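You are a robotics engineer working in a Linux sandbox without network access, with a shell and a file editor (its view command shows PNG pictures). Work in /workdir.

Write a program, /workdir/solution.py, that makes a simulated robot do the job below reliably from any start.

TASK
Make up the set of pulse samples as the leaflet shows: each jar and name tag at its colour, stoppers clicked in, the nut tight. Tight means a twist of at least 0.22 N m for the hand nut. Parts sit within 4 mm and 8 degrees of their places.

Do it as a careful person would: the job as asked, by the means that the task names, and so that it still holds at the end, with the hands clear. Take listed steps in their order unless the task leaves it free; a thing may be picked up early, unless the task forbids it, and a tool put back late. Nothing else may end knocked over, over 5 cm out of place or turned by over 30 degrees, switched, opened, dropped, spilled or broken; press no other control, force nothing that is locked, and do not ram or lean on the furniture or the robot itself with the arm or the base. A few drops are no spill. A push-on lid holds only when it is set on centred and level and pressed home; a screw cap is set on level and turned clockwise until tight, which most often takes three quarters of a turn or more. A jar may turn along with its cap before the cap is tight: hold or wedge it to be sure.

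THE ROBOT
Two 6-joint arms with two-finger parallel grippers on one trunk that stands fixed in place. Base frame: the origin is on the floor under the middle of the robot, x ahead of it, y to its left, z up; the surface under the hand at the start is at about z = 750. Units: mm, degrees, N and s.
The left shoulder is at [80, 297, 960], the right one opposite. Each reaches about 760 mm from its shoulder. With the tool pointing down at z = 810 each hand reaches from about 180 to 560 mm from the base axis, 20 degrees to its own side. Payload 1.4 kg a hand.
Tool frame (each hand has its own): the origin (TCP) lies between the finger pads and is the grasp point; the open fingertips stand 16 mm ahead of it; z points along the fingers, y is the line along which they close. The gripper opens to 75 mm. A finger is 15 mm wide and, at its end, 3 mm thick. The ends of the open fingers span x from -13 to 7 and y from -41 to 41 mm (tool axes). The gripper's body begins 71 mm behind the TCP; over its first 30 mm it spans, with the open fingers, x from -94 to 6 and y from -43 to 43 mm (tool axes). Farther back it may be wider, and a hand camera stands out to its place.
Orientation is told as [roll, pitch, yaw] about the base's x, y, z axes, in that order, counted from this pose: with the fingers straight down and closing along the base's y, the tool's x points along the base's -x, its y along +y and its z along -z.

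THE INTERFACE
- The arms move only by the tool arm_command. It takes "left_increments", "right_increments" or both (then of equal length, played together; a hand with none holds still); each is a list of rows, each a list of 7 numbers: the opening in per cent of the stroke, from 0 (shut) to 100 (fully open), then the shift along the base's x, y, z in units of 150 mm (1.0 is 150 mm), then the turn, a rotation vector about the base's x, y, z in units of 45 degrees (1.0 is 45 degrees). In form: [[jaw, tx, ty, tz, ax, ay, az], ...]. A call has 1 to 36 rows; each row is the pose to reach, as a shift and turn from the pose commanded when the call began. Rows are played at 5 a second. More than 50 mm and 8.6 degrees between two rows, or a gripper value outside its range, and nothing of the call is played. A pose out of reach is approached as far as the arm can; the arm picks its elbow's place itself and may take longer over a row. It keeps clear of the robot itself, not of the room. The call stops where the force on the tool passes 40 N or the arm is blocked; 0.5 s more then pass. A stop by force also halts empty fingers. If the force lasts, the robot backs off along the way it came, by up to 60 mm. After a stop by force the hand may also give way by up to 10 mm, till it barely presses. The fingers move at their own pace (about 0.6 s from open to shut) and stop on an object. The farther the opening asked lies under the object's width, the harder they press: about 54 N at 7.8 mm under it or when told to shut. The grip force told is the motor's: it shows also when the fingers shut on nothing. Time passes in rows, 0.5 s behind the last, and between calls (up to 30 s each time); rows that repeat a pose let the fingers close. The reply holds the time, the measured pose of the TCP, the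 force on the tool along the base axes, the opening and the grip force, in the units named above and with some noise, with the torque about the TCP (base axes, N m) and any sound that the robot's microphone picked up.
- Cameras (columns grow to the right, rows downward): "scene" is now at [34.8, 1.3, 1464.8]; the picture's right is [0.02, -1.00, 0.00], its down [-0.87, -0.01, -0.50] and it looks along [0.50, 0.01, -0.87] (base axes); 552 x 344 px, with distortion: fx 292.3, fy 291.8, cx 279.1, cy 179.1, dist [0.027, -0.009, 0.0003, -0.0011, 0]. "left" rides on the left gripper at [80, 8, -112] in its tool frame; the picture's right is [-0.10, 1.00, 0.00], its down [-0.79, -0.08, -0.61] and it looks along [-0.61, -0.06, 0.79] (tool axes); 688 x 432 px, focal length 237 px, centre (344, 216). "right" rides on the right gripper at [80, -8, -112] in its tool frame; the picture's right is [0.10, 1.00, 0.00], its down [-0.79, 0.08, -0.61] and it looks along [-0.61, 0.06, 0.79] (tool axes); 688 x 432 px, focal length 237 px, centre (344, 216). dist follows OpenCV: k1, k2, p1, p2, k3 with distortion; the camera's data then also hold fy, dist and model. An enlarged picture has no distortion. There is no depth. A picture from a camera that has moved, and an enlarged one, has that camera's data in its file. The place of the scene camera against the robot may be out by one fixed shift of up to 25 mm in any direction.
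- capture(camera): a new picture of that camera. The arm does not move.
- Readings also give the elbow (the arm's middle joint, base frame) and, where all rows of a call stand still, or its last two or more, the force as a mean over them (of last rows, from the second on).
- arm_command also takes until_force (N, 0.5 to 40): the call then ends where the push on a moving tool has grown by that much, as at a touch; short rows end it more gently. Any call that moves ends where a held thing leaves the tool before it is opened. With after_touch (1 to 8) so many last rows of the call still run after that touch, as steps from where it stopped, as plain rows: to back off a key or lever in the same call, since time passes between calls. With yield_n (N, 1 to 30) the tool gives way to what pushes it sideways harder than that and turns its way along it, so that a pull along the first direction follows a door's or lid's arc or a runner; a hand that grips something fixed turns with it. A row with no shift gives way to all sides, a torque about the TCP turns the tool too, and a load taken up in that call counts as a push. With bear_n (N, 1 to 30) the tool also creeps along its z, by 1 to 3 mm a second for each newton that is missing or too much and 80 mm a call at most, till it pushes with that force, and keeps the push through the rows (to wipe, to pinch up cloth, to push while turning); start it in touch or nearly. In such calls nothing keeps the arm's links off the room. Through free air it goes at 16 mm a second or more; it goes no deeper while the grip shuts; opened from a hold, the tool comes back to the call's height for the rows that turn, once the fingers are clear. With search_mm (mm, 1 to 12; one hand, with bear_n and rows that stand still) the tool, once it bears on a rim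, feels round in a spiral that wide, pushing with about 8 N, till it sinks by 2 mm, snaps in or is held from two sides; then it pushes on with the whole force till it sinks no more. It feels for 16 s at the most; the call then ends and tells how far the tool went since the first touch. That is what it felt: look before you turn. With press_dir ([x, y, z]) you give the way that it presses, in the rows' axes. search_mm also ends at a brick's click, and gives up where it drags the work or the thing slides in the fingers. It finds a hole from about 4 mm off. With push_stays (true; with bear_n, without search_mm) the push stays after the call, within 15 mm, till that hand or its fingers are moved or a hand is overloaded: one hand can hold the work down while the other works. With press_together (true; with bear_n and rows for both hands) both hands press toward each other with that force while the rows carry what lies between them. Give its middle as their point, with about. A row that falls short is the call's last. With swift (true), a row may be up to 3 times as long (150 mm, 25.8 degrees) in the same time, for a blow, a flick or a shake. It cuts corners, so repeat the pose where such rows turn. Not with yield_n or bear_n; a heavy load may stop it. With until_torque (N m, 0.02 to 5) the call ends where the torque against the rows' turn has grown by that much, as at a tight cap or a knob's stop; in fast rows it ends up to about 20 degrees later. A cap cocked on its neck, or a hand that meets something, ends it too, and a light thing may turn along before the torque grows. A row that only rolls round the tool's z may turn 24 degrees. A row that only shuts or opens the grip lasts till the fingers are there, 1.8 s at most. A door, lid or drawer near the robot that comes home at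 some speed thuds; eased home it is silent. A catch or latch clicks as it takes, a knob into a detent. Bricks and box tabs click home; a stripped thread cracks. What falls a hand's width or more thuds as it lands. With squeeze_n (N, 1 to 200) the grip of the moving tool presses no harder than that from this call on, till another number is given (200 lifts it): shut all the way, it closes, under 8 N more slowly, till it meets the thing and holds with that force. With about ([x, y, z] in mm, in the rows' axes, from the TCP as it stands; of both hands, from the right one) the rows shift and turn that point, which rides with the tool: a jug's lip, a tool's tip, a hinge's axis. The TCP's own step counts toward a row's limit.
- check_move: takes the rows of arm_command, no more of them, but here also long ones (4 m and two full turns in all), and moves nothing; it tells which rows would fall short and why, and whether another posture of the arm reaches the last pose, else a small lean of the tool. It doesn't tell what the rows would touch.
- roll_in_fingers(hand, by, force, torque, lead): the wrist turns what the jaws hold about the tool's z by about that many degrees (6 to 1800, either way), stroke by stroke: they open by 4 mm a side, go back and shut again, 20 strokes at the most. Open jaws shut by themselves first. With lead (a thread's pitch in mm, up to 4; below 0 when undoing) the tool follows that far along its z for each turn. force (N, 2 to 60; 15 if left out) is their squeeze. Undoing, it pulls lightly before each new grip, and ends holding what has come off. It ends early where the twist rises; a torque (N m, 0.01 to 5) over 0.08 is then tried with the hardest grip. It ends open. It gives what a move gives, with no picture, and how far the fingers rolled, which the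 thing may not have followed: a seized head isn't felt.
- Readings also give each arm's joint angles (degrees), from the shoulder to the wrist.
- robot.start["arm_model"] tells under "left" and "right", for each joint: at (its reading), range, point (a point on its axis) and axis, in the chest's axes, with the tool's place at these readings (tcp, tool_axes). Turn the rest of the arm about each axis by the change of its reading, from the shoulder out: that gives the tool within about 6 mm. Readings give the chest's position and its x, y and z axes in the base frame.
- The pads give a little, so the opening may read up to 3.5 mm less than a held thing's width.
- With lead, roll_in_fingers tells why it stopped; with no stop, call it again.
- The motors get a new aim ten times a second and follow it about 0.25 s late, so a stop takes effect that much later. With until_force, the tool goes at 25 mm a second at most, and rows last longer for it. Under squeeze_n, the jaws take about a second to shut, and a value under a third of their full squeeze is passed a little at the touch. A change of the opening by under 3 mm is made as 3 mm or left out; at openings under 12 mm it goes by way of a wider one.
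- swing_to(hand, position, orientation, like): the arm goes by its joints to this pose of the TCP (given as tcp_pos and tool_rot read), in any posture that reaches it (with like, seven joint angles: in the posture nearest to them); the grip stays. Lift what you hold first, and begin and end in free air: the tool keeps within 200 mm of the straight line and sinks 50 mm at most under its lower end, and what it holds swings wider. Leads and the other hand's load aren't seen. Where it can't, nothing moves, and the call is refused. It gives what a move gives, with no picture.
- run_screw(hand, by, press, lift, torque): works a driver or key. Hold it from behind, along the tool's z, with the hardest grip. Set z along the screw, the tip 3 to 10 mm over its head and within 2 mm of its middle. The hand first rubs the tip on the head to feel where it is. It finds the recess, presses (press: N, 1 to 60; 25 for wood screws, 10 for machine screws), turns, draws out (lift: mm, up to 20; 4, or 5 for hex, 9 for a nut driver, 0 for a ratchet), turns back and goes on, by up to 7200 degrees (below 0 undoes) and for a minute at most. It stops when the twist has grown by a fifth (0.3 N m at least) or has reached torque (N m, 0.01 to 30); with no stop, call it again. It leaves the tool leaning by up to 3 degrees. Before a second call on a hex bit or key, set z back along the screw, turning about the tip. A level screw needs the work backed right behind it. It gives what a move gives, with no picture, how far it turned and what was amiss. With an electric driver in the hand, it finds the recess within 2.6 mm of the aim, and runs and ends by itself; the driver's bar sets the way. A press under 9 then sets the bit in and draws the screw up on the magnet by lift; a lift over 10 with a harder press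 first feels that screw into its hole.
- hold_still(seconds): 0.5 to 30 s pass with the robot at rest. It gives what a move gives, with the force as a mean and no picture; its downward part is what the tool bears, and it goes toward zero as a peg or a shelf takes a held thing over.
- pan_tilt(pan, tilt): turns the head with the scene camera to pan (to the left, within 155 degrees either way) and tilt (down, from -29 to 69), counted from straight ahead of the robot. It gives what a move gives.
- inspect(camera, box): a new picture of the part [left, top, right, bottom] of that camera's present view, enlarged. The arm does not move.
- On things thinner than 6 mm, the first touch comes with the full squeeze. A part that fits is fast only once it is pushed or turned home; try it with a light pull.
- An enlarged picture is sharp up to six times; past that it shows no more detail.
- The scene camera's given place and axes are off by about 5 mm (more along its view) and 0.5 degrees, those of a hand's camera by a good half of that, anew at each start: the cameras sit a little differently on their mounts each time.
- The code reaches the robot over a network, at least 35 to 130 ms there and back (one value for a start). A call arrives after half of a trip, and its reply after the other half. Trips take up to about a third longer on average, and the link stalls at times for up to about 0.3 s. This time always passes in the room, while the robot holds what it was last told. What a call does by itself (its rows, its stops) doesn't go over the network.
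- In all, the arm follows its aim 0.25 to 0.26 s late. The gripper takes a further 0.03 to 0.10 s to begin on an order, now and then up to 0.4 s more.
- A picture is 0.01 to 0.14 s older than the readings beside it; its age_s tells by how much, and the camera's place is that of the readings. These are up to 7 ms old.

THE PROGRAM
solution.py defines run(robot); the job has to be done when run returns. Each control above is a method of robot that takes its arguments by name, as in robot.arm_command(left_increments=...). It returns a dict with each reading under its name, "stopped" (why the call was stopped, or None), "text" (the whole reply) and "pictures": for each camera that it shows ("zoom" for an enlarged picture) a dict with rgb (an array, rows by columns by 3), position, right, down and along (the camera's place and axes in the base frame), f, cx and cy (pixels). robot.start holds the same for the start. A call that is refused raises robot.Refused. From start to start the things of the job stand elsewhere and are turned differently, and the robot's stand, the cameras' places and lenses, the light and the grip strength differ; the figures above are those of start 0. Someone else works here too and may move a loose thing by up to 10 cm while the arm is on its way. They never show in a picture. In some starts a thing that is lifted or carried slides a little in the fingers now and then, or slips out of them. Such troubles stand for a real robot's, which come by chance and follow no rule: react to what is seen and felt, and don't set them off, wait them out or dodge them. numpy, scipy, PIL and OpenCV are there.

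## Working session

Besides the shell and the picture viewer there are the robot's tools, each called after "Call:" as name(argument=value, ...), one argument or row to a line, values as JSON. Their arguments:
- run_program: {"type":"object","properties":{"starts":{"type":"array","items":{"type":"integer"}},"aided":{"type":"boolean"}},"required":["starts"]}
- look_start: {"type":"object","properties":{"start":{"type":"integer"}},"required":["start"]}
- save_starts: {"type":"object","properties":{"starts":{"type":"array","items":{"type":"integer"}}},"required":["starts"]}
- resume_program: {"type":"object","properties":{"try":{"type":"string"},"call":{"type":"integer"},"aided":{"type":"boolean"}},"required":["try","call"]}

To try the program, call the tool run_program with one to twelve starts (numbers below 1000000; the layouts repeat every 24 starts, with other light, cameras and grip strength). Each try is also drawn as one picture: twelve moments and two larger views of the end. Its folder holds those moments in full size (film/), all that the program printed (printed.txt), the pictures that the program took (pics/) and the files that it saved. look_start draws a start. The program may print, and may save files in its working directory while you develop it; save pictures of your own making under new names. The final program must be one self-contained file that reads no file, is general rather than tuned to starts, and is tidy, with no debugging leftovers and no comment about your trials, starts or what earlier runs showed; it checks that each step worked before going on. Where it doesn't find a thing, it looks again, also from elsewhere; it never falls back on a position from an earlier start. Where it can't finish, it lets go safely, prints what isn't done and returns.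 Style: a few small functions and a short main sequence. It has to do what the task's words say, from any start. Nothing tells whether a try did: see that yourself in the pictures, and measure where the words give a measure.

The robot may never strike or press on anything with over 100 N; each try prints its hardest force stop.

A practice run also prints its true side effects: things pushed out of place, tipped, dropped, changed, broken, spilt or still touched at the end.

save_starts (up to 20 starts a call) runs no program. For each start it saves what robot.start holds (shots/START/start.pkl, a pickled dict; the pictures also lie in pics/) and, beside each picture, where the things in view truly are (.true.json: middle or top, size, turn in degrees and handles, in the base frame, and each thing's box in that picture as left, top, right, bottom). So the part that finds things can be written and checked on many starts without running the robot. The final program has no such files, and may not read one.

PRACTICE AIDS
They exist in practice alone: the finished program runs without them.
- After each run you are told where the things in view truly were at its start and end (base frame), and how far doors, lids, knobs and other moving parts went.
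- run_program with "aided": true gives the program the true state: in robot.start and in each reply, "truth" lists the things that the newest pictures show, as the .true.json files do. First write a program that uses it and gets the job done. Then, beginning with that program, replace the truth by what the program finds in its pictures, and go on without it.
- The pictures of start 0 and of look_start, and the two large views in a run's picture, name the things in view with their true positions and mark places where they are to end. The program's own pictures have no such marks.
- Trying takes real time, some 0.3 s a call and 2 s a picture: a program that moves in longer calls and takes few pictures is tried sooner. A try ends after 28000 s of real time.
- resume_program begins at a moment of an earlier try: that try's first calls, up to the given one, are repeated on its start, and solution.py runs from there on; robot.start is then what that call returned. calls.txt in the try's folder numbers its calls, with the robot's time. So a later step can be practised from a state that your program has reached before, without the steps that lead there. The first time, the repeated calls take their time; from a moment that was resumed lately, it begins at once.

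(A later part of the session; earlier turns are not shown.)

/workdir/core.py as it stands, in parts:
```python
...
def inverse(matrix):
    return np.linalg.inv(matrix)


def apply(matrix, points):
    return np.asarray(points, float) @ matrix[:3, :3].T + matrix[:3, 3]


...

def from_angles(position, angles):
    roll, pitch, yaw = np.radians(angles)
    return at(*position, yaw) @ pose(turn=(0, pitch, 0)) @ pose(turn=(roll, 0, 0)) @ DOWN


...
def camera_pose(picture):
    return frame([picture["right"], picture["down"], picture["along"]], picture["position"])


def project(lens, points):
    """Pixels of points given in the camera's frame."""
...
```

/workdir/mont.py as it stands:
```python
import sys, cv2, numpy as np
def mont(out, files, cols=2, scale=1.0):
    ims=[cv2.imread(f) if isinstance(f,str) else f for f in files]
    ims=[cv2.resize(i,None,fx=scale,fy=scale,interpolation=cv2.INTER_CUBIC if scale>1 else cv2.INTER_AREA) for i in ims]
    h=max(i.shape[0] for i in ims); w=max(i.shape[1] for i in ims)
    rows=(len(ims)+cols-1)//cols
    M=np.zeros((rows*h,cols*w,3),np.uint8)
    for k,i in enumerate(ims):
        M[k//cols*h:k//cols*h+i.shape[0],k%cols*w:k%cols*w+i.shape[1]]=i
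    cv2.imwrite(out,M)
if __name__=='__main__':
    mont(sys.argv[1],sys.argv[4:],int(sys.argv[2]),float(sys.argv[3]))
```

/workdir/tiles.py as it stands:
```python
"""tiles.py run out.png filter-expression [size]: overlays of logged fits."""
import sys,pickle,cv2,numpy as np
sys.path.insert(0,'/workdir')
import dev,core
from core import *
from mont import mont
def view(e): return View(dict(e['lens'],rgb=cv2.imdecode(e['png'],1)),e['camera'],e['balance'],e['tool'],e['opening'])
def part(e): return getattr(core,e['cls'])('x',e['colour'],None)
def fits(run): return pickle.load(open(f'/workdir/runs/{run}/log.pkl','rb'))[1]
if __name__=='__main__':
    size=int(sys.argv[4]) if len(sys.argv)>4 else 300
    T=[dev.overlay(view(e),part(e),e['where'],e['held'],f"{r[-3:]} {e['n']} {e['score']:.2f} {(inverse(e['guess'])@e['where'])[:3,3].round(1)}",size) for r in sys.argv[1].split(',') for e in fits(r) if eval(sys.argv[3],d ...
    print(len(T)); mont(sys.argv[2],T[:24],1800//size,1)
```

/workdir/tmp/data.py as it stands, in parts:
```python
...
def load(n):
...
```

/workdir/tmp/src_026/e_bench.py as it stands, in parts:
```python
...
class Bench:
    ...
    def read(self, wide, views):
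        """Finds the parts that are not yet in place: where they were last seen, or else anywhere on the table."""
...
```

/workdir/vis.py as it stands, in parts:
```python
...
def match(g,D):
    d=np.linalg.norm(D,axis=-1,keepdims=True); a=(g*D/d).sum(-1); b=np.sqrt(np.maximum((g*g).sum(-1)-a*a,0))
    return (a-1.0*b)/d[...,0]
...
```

View /workdir/tmp/t.png

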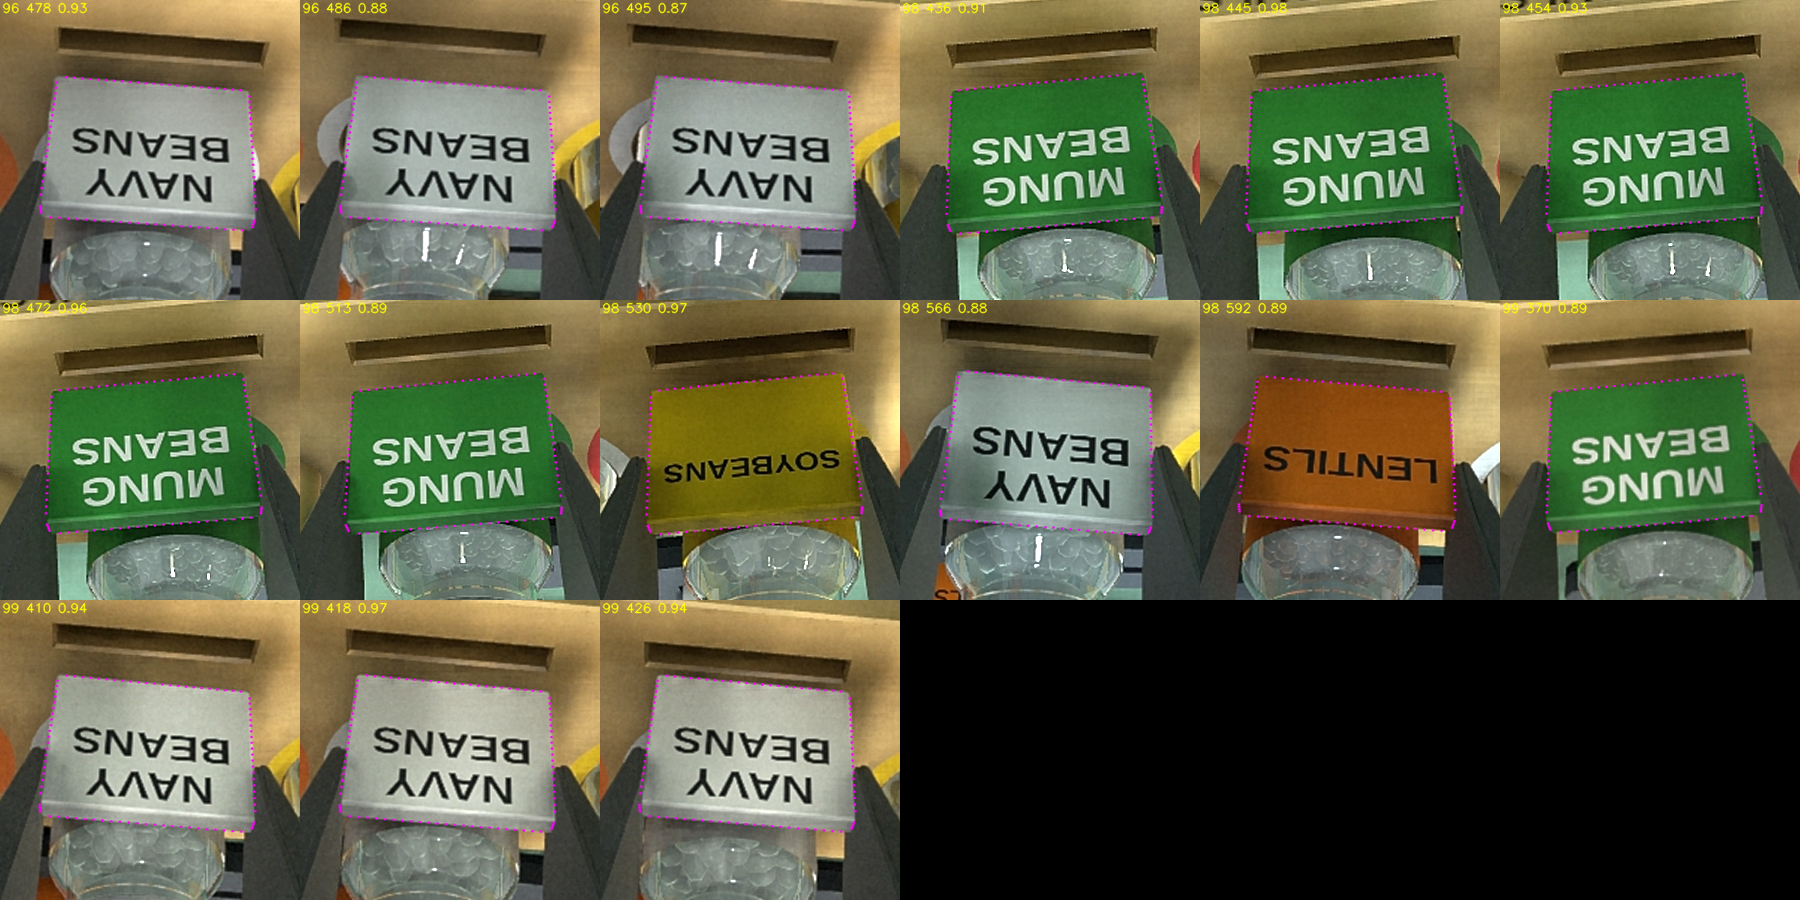

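```bash
cd /workdir && python tiles.py 028_start108 tmp/t.png "cls=='Stopper'" 300; grep -n "Stopper\|stopper" runs/028_start108/log.txt | head -20; grep -n -A14 "^stopper of the orange" runs/028_start121/log.txt | head -50; python summ.py runs/028_start118 | tail -1 | cut -c600-3000
```

```text
6
8:   search stopper of the black jar 0.94 [ 510.22 -522.38  749.95]
9:   search stopper of the red jar 0.93 [ 629.42 -369.95  749.94]
10:   search stopper of the green jar 0.93 [ 513.32 -452.3   749.94]
11:   search stopper of the yellow jar 0.93 [ 208.71 -386.35  749.98]
12:   search stopper of the white jar 0.92 [ 299.3  -482.29  749.96]
13:   search stopper of the orange jar 0.92 [ 338.96 -356.98  749.96]
140:stopper of the orange jar right tilt 0 [ 208.69 -386.36  749.96] -> [ 455.86 -253.3   810.49]
141:   [191] see stopper of the orange jar: 0.37 d[0.01 0.68 0.87] r[ 0.04 -0.    0.  ]
142:FAILED the stopper of the orange jar is not where it was
143:SETBACK the stopper of the orange jar is not where it was
144:stopper of the orange jar right tilt 0 [ 208.75 -386.35  749.94] -> [ 455.65 -253.26  810.5 ]
145:   [207] see stopper of the orange jar: 0.35 d[-0.84 -0.4   1.45] r[-0.01 -0.01 -0.  ]
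146:FAILED the stopper of the orange jar is not where it was
147:SETBACK the stopper of the orange jar is not where it was
148:stopper of the orange jar right tilt 0 [ 208.73 -386.38  749.92] -> [ 455.65 -253.26  810.5 ]
149:   [223] see stopper of the orange jar: 0.43 d[-0.41 -0.11  1.32] r[-0.03 -0.01 -0.  ]
150:FAILED the stopper of the orange jar is not where it was
151:SETBACK the stopper of the orange jar is not where it was
152:stopper of the orange jar right tilt 0 [ 208.76 -386.39  749.9 ] -> [ 455.65 -253.26  810.49]
153:   [239] see stopper of the orange jar: 0.46 d[-0.36 -0.08  1.38] r[-0.02  0.   -0.  ]
135:stopper of the orange jar right tilt 15 [ 297.06 -308.37  749.94] -> [ 458.62 -110.77  810.52]
136-   [184] see stopper of the orange jar: 0.09 d[ 6.44 -3.87 -0.33] r[-0.01 -0.01 -0.  ]
137-FAILED the stopper of the orange jar is not where it was
138-SETBACK the stopper of the orange jar is not where it was
139-   search stopper of the orange jar 0.91 [ 367.68 -264.53  749.98]
140:stopper of the orange jar right tilt 15 [ 353.05 -206.83  749.91] -> [ 458.11 -110.68  810.54]
141-   [200] see stopper of the orange jar: 0.84 d[-0.71 -0.84  0.18] r[-0.07 -0.01 -0.  ]
142-      trim 0 [0.74 0.96] 0.4 0.04
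143-   [202] see stopper of the orange jar: 0.87 d[ 0.17  0.33 -0.47] r[-0.01 -0.06  0.  ]
144-   at grip [-0.3 -0.9  0.5]
145-   [206] held stopper of the orange jar: 0.76 d[ 0.09 -0.39  0.24] r[-0.51 -0.03  0.  ]
146-   tray [-0.2  -0.6  -0.2  -0.11 -0.1  -0.01] 213
147-   [206] see orange jar: 0.72 d[-0.1  -1.61  0.  ] r[-0.    0.18  0.  ]
148-   hover error [ 1.55 -2.12 -0.25] [ 0.4  -0.16  0.25]
149-      trim 0 [ 1.91 -1.79] 8.8 0.23
150-      trim 1 [0.18 1.02] 9.5 0.13
151-      trim 2 [-0.16 -0.35] 9.4 0.04
152-   sunk [-0.81 -0.45 -3.63] [-0.32 -0.09]
153-   lowered [-0.08  1.68  2.19]
154-   pressed 14  [ 455.25 -111.74  845.56]
-0.51 s.82 z-0.0 |54:0.24 s.77 z0.1 !STOP the torque grew by the a |57:-0.51 s.74 z-0.0 |54:0.2 s.83 z-0.0 !STOP the torque grew by the a |57:-0.52 s.74 z-0.3 |53:0.2 s.72 z-0.2 !!SETBACK the nut does not get tight s.75 s.74 G2.0 !STOP the torque grew by the a |55:-0.49 s.78 z0.5 |54:0.36 s.69 z-0.1 !STOP the torque grew by the a |50:-0.48 s.82 z0.2 |53:0.22 s.76 z0.3 !STOP the torque grew by the a |57:-0.52 s.80 z0.2 |53:0.26 s.78 z0.5 !STOP the torque grew by the a |58:-0.5 s.78 z0.2 |53:0.22 s.76 z0.5 !STOP the torque grew by the a |57:-0.55 s.74 z0.7 |54:0.28 s.75 z0.1 !STOP the torque grew by the a |57:-0.5 s.81 z0.1 |54:0.32 s.82 z0.4 !STOP the torque grew by the a |50:-0.58 s.76 z-0.2 |54:0.29 s.84 z0.2 !STOP the torque grew by the a |58:-0.54 s.84 z0.0 |54:0.32 s.81 z0.2 !STOP the torque grew by the a |58:-0.47 s.82 z0.3 |54:0.34 s.77 z0.6 !STOP the torque grew by the a |58:-0.31 s.74 z0.7 |54:0.35 s.81 z0.6 !STOP the torque grew by the a |57:-0.56 s.79 z0.5 |54:0.3 s.81 z0.3 !STOP the torque grew by the a |57:-0.48 s.70 z0.7 |54:0.36 s.82 z0.5 !!SETBACK the nut does not get tight s.77 s.72 G0.7 !STOP the torque grew by the a |50:-0.56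 s.82 z0.4 |54:0.26 s.73 z0.7 !STOP the torque grew by the a |58:-0.48 s.81 z0.5 |54:0.34 s.77 z0.5 !STOP the torque grew by the a |58:-0.45 s.82 z0.5 |54:0.33 s.76 z0.6 !STOP the torque grew by the a |57:-0.53 s.78 z0.8 |54:0.24 s.82 z0.7 !STOP the torque grew by the a |58:-0.37 s.79 z0.6 |54:0.33 s.75 z0.7 !STOP the torque grew by the a |58:-0.5 s.76 z0.8 |54:0.33 s.78 z0.8 !STOP the torque grew by the a |59:-0.33 s.76 z0.6 |54:0.34 s.84 z0.6 !STOP the torque grew by the a |57:-0.52 s.64 z0.8 |54:0.34 s.83 z0.7 !STOP the torque grew by the a |58:-0.35 s.71 z0.8 |54:0.36 s.78 z0.7 !STOP the torque grew by the a |58:-0.56 s.76 z0.6 |54:0.42 s.82 z0.6 !STOP the torque grew by the a |58:-0.58 s.78 z0.7 |55:0.48 s.87 z0.5 !STOP the torque grew by the a |58:-0.33 s.86 z0.4 |54:0.48 s.86 z0.5 !!SETBACK the nut does not get tight s.75 s.80 G0.6 !STOP the torque grew by the a |58:-0.46 s.90 z0.7 |55:0.53 s.69 z0.7 #1024
```

View /workdir/tmp/t.png

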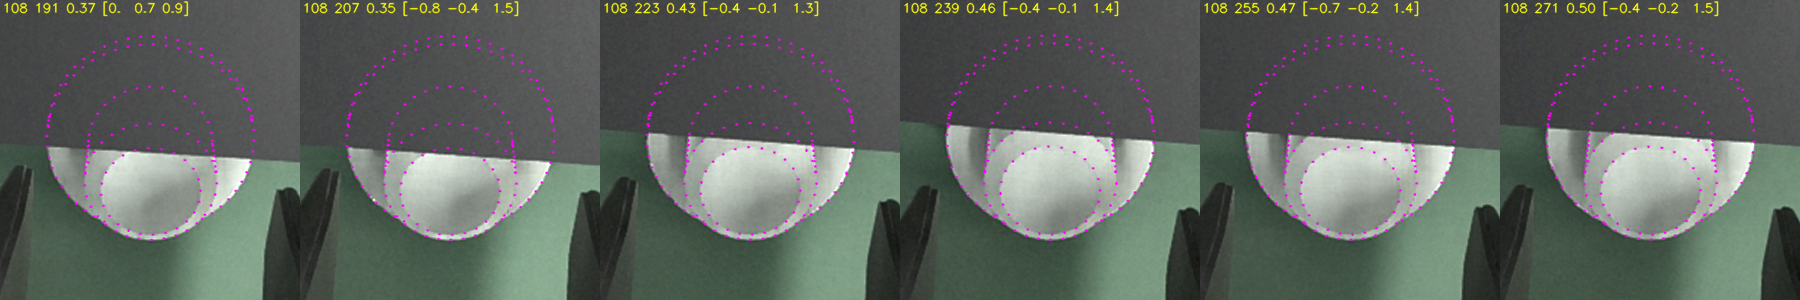

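```bash
cd /workdir && python - <<'EOF'
import glob,re,numpy as np
for d in sorted(glob.glob('runs/0[12]*/log.txt')):
    L=open(d).read().splitlines(); n=0; out=[]; first=True
    for i,l in enumerate(L):
        if re.match(r'\S.* (left|right) tilt',l): n+=1; first=True; cur=l
        m=re.match(r'\s+\[(\d+)\] held (.*): ([\d.]+) d\[(.*?)\] r\[(.*?)\]',l)
        if m and first and n and not (i+1<len(L) and L[i+1].startswith(f'   [{m[1]}] held')):
            first=False
            dd=np.array(m[4].split(),float); r=np.array(m[5].split(),float)
            if np.linalg.norm(dd)>2.5 or np.abs(r).max()>2.5: out.append(f'#{n} {m[2][:12]} s{m[3]} {dd.round(1)} {r.round(0)}')
        if 'left the tool' in l and 'stopped=' in l: out.append(f'#{n} OUT {cur[:22]} {l[l.index("in row"):][:10]}')
    if n: print(d[5:-8],n,' | '.join(out))
EOF
```

```text
018_start0 18 #1 red jar s0.80 [ 1.6  0.4 -4.4] [ 0.  2. -0.] | #2 orange jar s0.89 [ 2.2 -0.2 -1.1] [-0. -1. -0.] | #3 white jar s0.47 [ 1.6  0.1 -3.2] [0. 2. 0.] | #6 yellow jar s0.74 [-1.7  0.1  3.8] [ 0. -1. -0.] | #9 stopper of t s0.16 [ 1.  -0.3  5.4] [  1. -13.   0.] | #10 stopper of t s0.28 [-2.7 -0.2  1.3] [-0.  1. -0.] | #14 red name tag s0.92 [ 4.9 -0.7 -1.8] [-1. -7. -2.] | #15 green name t s0.89 [2.6 0.1 0.5] [ 0. -1.  0.] | #16 yellow name  s0.94 [ 3.5  0.3 -2. ] [ 1. -6.  0.] | #18 orange name  s0.83 [ 1.5 -0.4 -1. ] [-1. -5. -0.]
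018_start12 19 #1 orange jar s0.79 [ 2.2  0.3 -3.2] [ 0. -1.  0.] | #7 black jar s0.54 [ 3.3  1.3 -7.2] [ 2.  3. -0.] | #10 stopper of t s0.49 [-7.5  0.4  7.3] [ 0.  9. -0.] | #11 stopper of t s0.36 [-1.3  0.   7.7] [ 1. -6.  0.] | #12 stopper of t s0.53 [-5.6 -0.1  6.1] [-0.  6.  0.] | #13 stopper of t s0.29 [-4.  -0.6  1.4] [-1.  1.  0.] | #16 green name t s0.91 [ 4.7 -0.  -2. ] [-0. -7. -0.] | #17 yellow name  s0.96 [ 3.7 -0.1 -0.7] [-1. -7. -1.] | #18 white name t s0.67 [ 4.7 -0.6 -3.9] [-1. -6. -1.] | #19 orange name  s0.87 [ 3.   0.6 -3. ] [ 1. -4.  1.]
018_start5 19 #1 red jar s0.77 [ 0.6  0.2 -3.6] [ 0.  1. -0.] | #2 orange jar s0.81 [ 1.8  0.6 -3.8] [ 1.  1. -0.] | #4 white jar s0.56 [ 2.5  0.6 -5.8] [ 1.  5. -0.] | #6 green jar s0.78 [ 1.   0.4 -2.5] [ 0.  1. -0.] | #7 black jar s0.53 [ 1.3  0.4 -3.1] [1. 1. 0.] | #8 stopper of t s0.57 [-1.1 -0.2 -0.5] [-0.  3.  0.] | #9 stopper of t s0.54 [-6.6  0.4  6.6] [ 1.  4. -0.] | #10 stopper of t s0.63 [-2.7 -0.2  1.2] [-0.  3.  0.] | #16 green name t s0.84 [ 2.6  0.  -0.9] [ 0. -1.  0.] | #17 yellow name  s0.88 [ 4.  -0.  -2.3] [-0. -9. -0.] | #19 orange name  s0.85 [ 3.2 -0.4 -2.9] [-1. -8. -1.]
018_start6 18 #1 red jar s0.80 [ 1.4  0.  -4. ] [ 0.  2. -0.] | #5 black jar s0.62 [ 1.6 -0.  -4.5] [ 0.  2. -0.] | #6 yellow jar s0.73 [-1.3  0.1  3. ] [ 0. -0.  0.] | #8 stopper of t s0.48 [-2.7 -0.2  3.9] [-0.  5. -0.] | #9 stopper of t s0.49 [-2.5 -0.3  2.6] [-1.  1. -0.] | #10 stopper of t s0.50 [-1.5  0.   2.5] [ 0.  0. -0.] | #14 red name tag s0.92 [ 2.7  0.2 -1.2] [ 0. -6.  1.] | #16 yellow name  s0.92 [ 3.7  0.2 -1.9] [ 1. -7.  1.]
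020_start0 1 
020_start24 1 
020_start48 2 
020_start72 1 
021_start1 2 
021_start2 1 
021_start3 1 #1 keeper bar s0.56 [ 1.1 -4.8 -2.4] [ 1.  3. -0.] | #1 OUT keeper bar left tilt 4 in row 9 (
021_start4 2 
022_start2 1 
022_start3 1 
022_start5 1 
022_start6 1 
023_start2 2 
023_start3 2 
023_start4 3 
023_start5 2 
027_start96 26 #21 white name t s0.84 [ 3.  -0.5 -4.2] [-1.  7. -0.] | #25 hand nut s0.61 [-9.8 -0.3  2.2] [ 1. 13.  0.]
027_start98 26 #23 white name t s0.79 [ 6.3  0.1 -3.2] [ 0. -1.  0.]
027_start99 22 
028_start102 24 #1 red jar s0.96 [-1.4  0.2 -3.7] [ 0. -0.  0.] | #3 orange jar s0.93 [ 0.9  0.3 -3.6] [ 0.  0. -0.] | #13 stopper of t s0.72 [0.8 0.3 3.2] [ 1. -0.  0.] | #14 stopper of t s0.80 [1.5 0.1 4.8] [-0. -1.  0.] | #22 keeper bar s0.91 [ 1.4  0.2 -2.3] [-1.  0. -1.] | #23 hand nut s0.84 [ 1.8  0.  -0.3] [-0. -3.  0.]
028_start103 23 #19 yellow name  s0.98 [ 2.1  0.2 -0.6] [-0.  0.  3.] | #21 orange name  s1.00 [ 4.5 -0.5 -3.8] [-1. -0. -0.]
028_start108 13 
028_start113 23 #17 green name t s0.94 [ 3.   0.2 -1.6] [ 0.  0. -0.]
028_start115 23 #6 yellow jar s0.87 [ 1.  -0.2  0.5] [-0. -3. -0.] | #18 yellow name  s0.99 [ 2.7 -0.2 -1. ] [-0.  1. -0.]
028_start118 27 
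028_start121 26 #22 white name t s0.85 [ 3.5 -0.2 -1.4] [-0.  1. -4.]
028_start123 6 #2 OUT orange jar left tilt 3 in row 5 ( | #4 OUT green jar left tilt 15 in row 6 (
```

```bash
cd /workdir && grep -l "left the tool" runs/*/calls.txt runs/*/printed.txt runs/*/log.txt 2>/dev/null; python tiles.py 028_start123,028_start108,027_start96 tmp/t.png "cls=='Jar' and held" 300
```

```text
runs/028_start123/printed.txt
runs/021_start3/log.txt
runs/028_start123/log.txt
22
```

View /workdir/tmp/t.png

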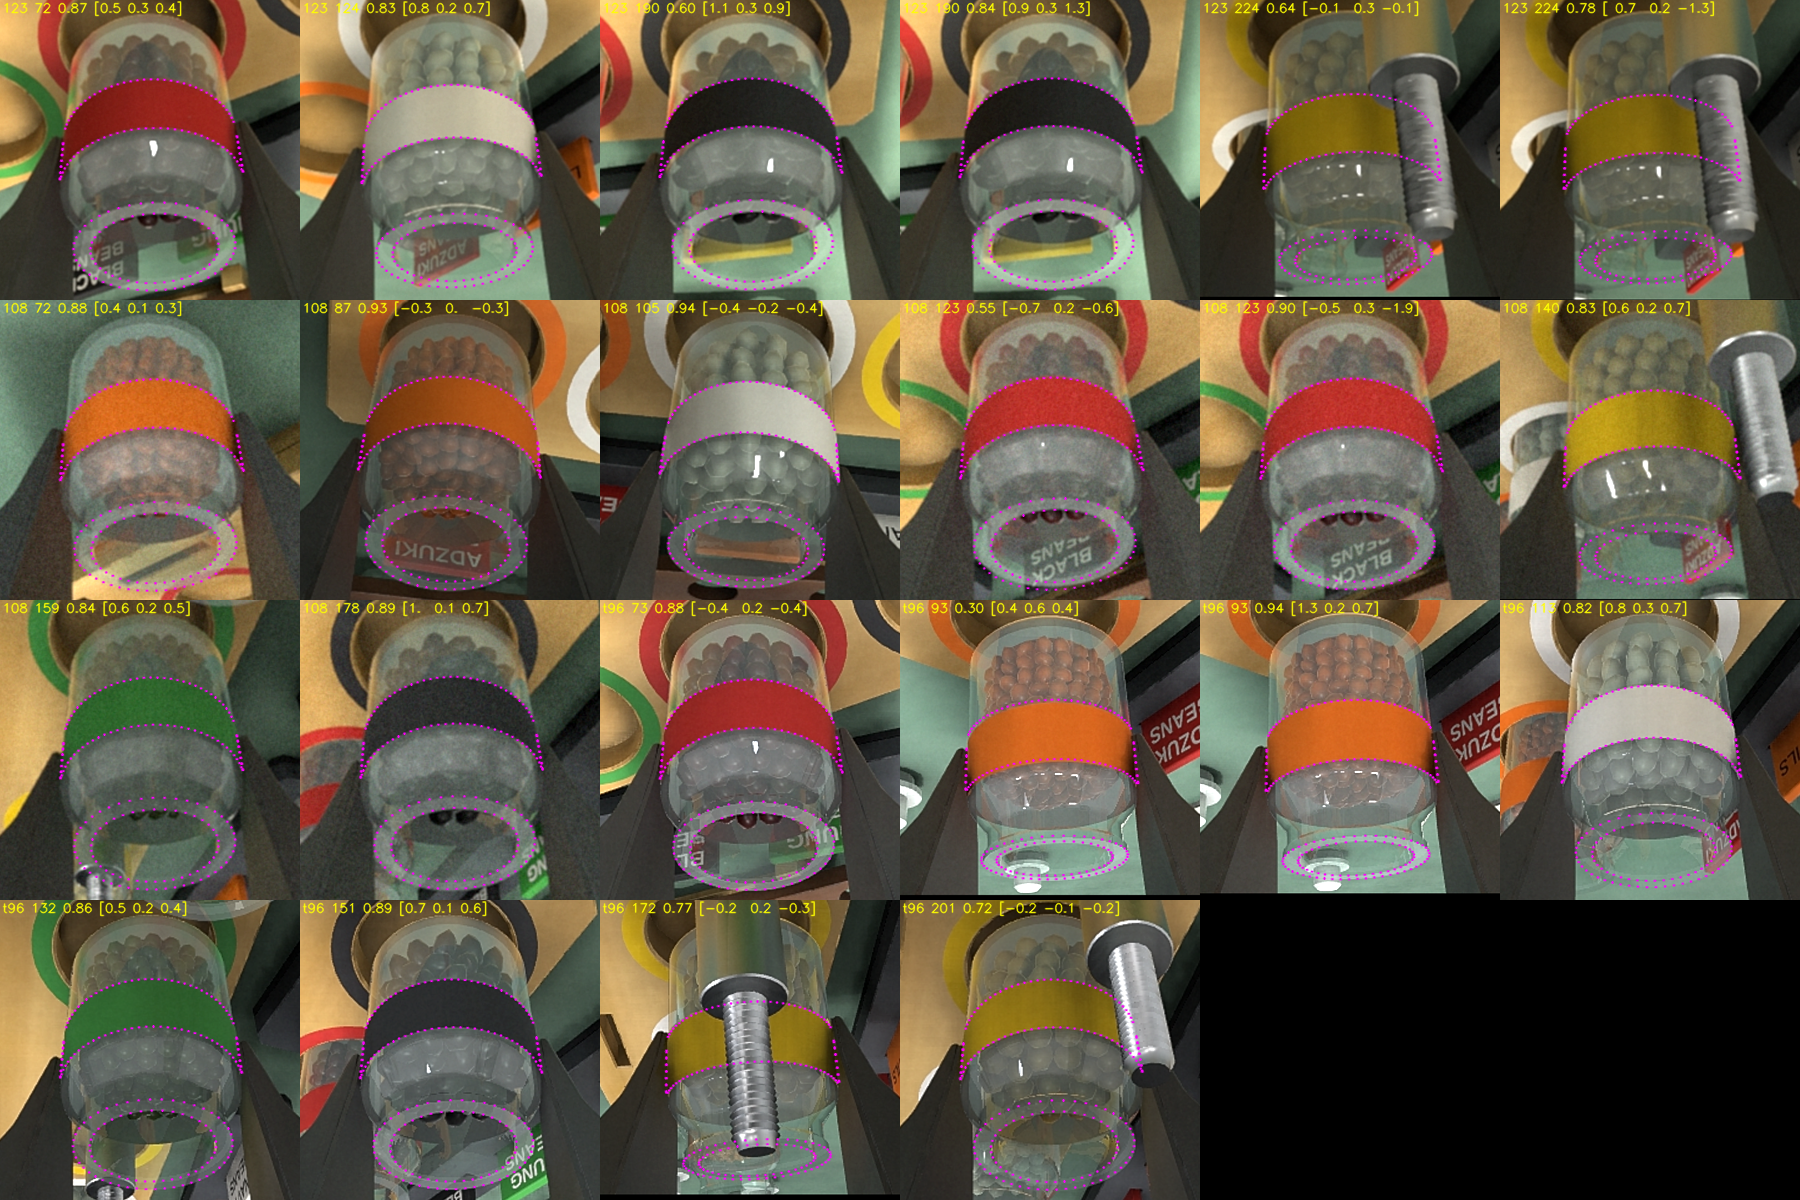

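```bash
cd /workdir && python - <<'EOF'
import glob,json,cv2,numpy as np,os
from core import *
from mont import mont
T=[]
for f in sorted(glob.glob('runs/028_start123/pics/*.json')):
    n=int(os.path.basename(f)[:3])
    if not (92<=n<=115 or 150<n<182): continue
    j=json.load(open(f)); j={k:(np.array(v) if isinstance(v,list) else v) for k,v in j.items()}
    if 'position' not in j: print(f,list(j)); continue
    im=cv2.imread(f[:-5]+'.png'); cam=camera_pose(j)
    for P in ((318,373,773),):
        p=apply(inverse(cam),np.array(P,float)); px=project(j,p)
        if p[2]>50 and 10<px[0]<im.shape[1]-10 and 10<px[1]<im.shape[0]-10:
            s=j['f']/p[2]; k=300/(150*s)
            o=cv2.warpAffine(im,np.array([[k,0,150-k*px[0]],[0,k,150-k*px[1]]]),(300,300),flags=cv2.INTER_CUBIC)
            cv2.putText(o,os.path.basename(f)[:-5]+f' {s:.1f}',(2,12),0,0.45,(0,255,255),1); T.append(o)
mont('tmp/t.png',T[:18],6,1)
EOF
```

```text
(no output)
```

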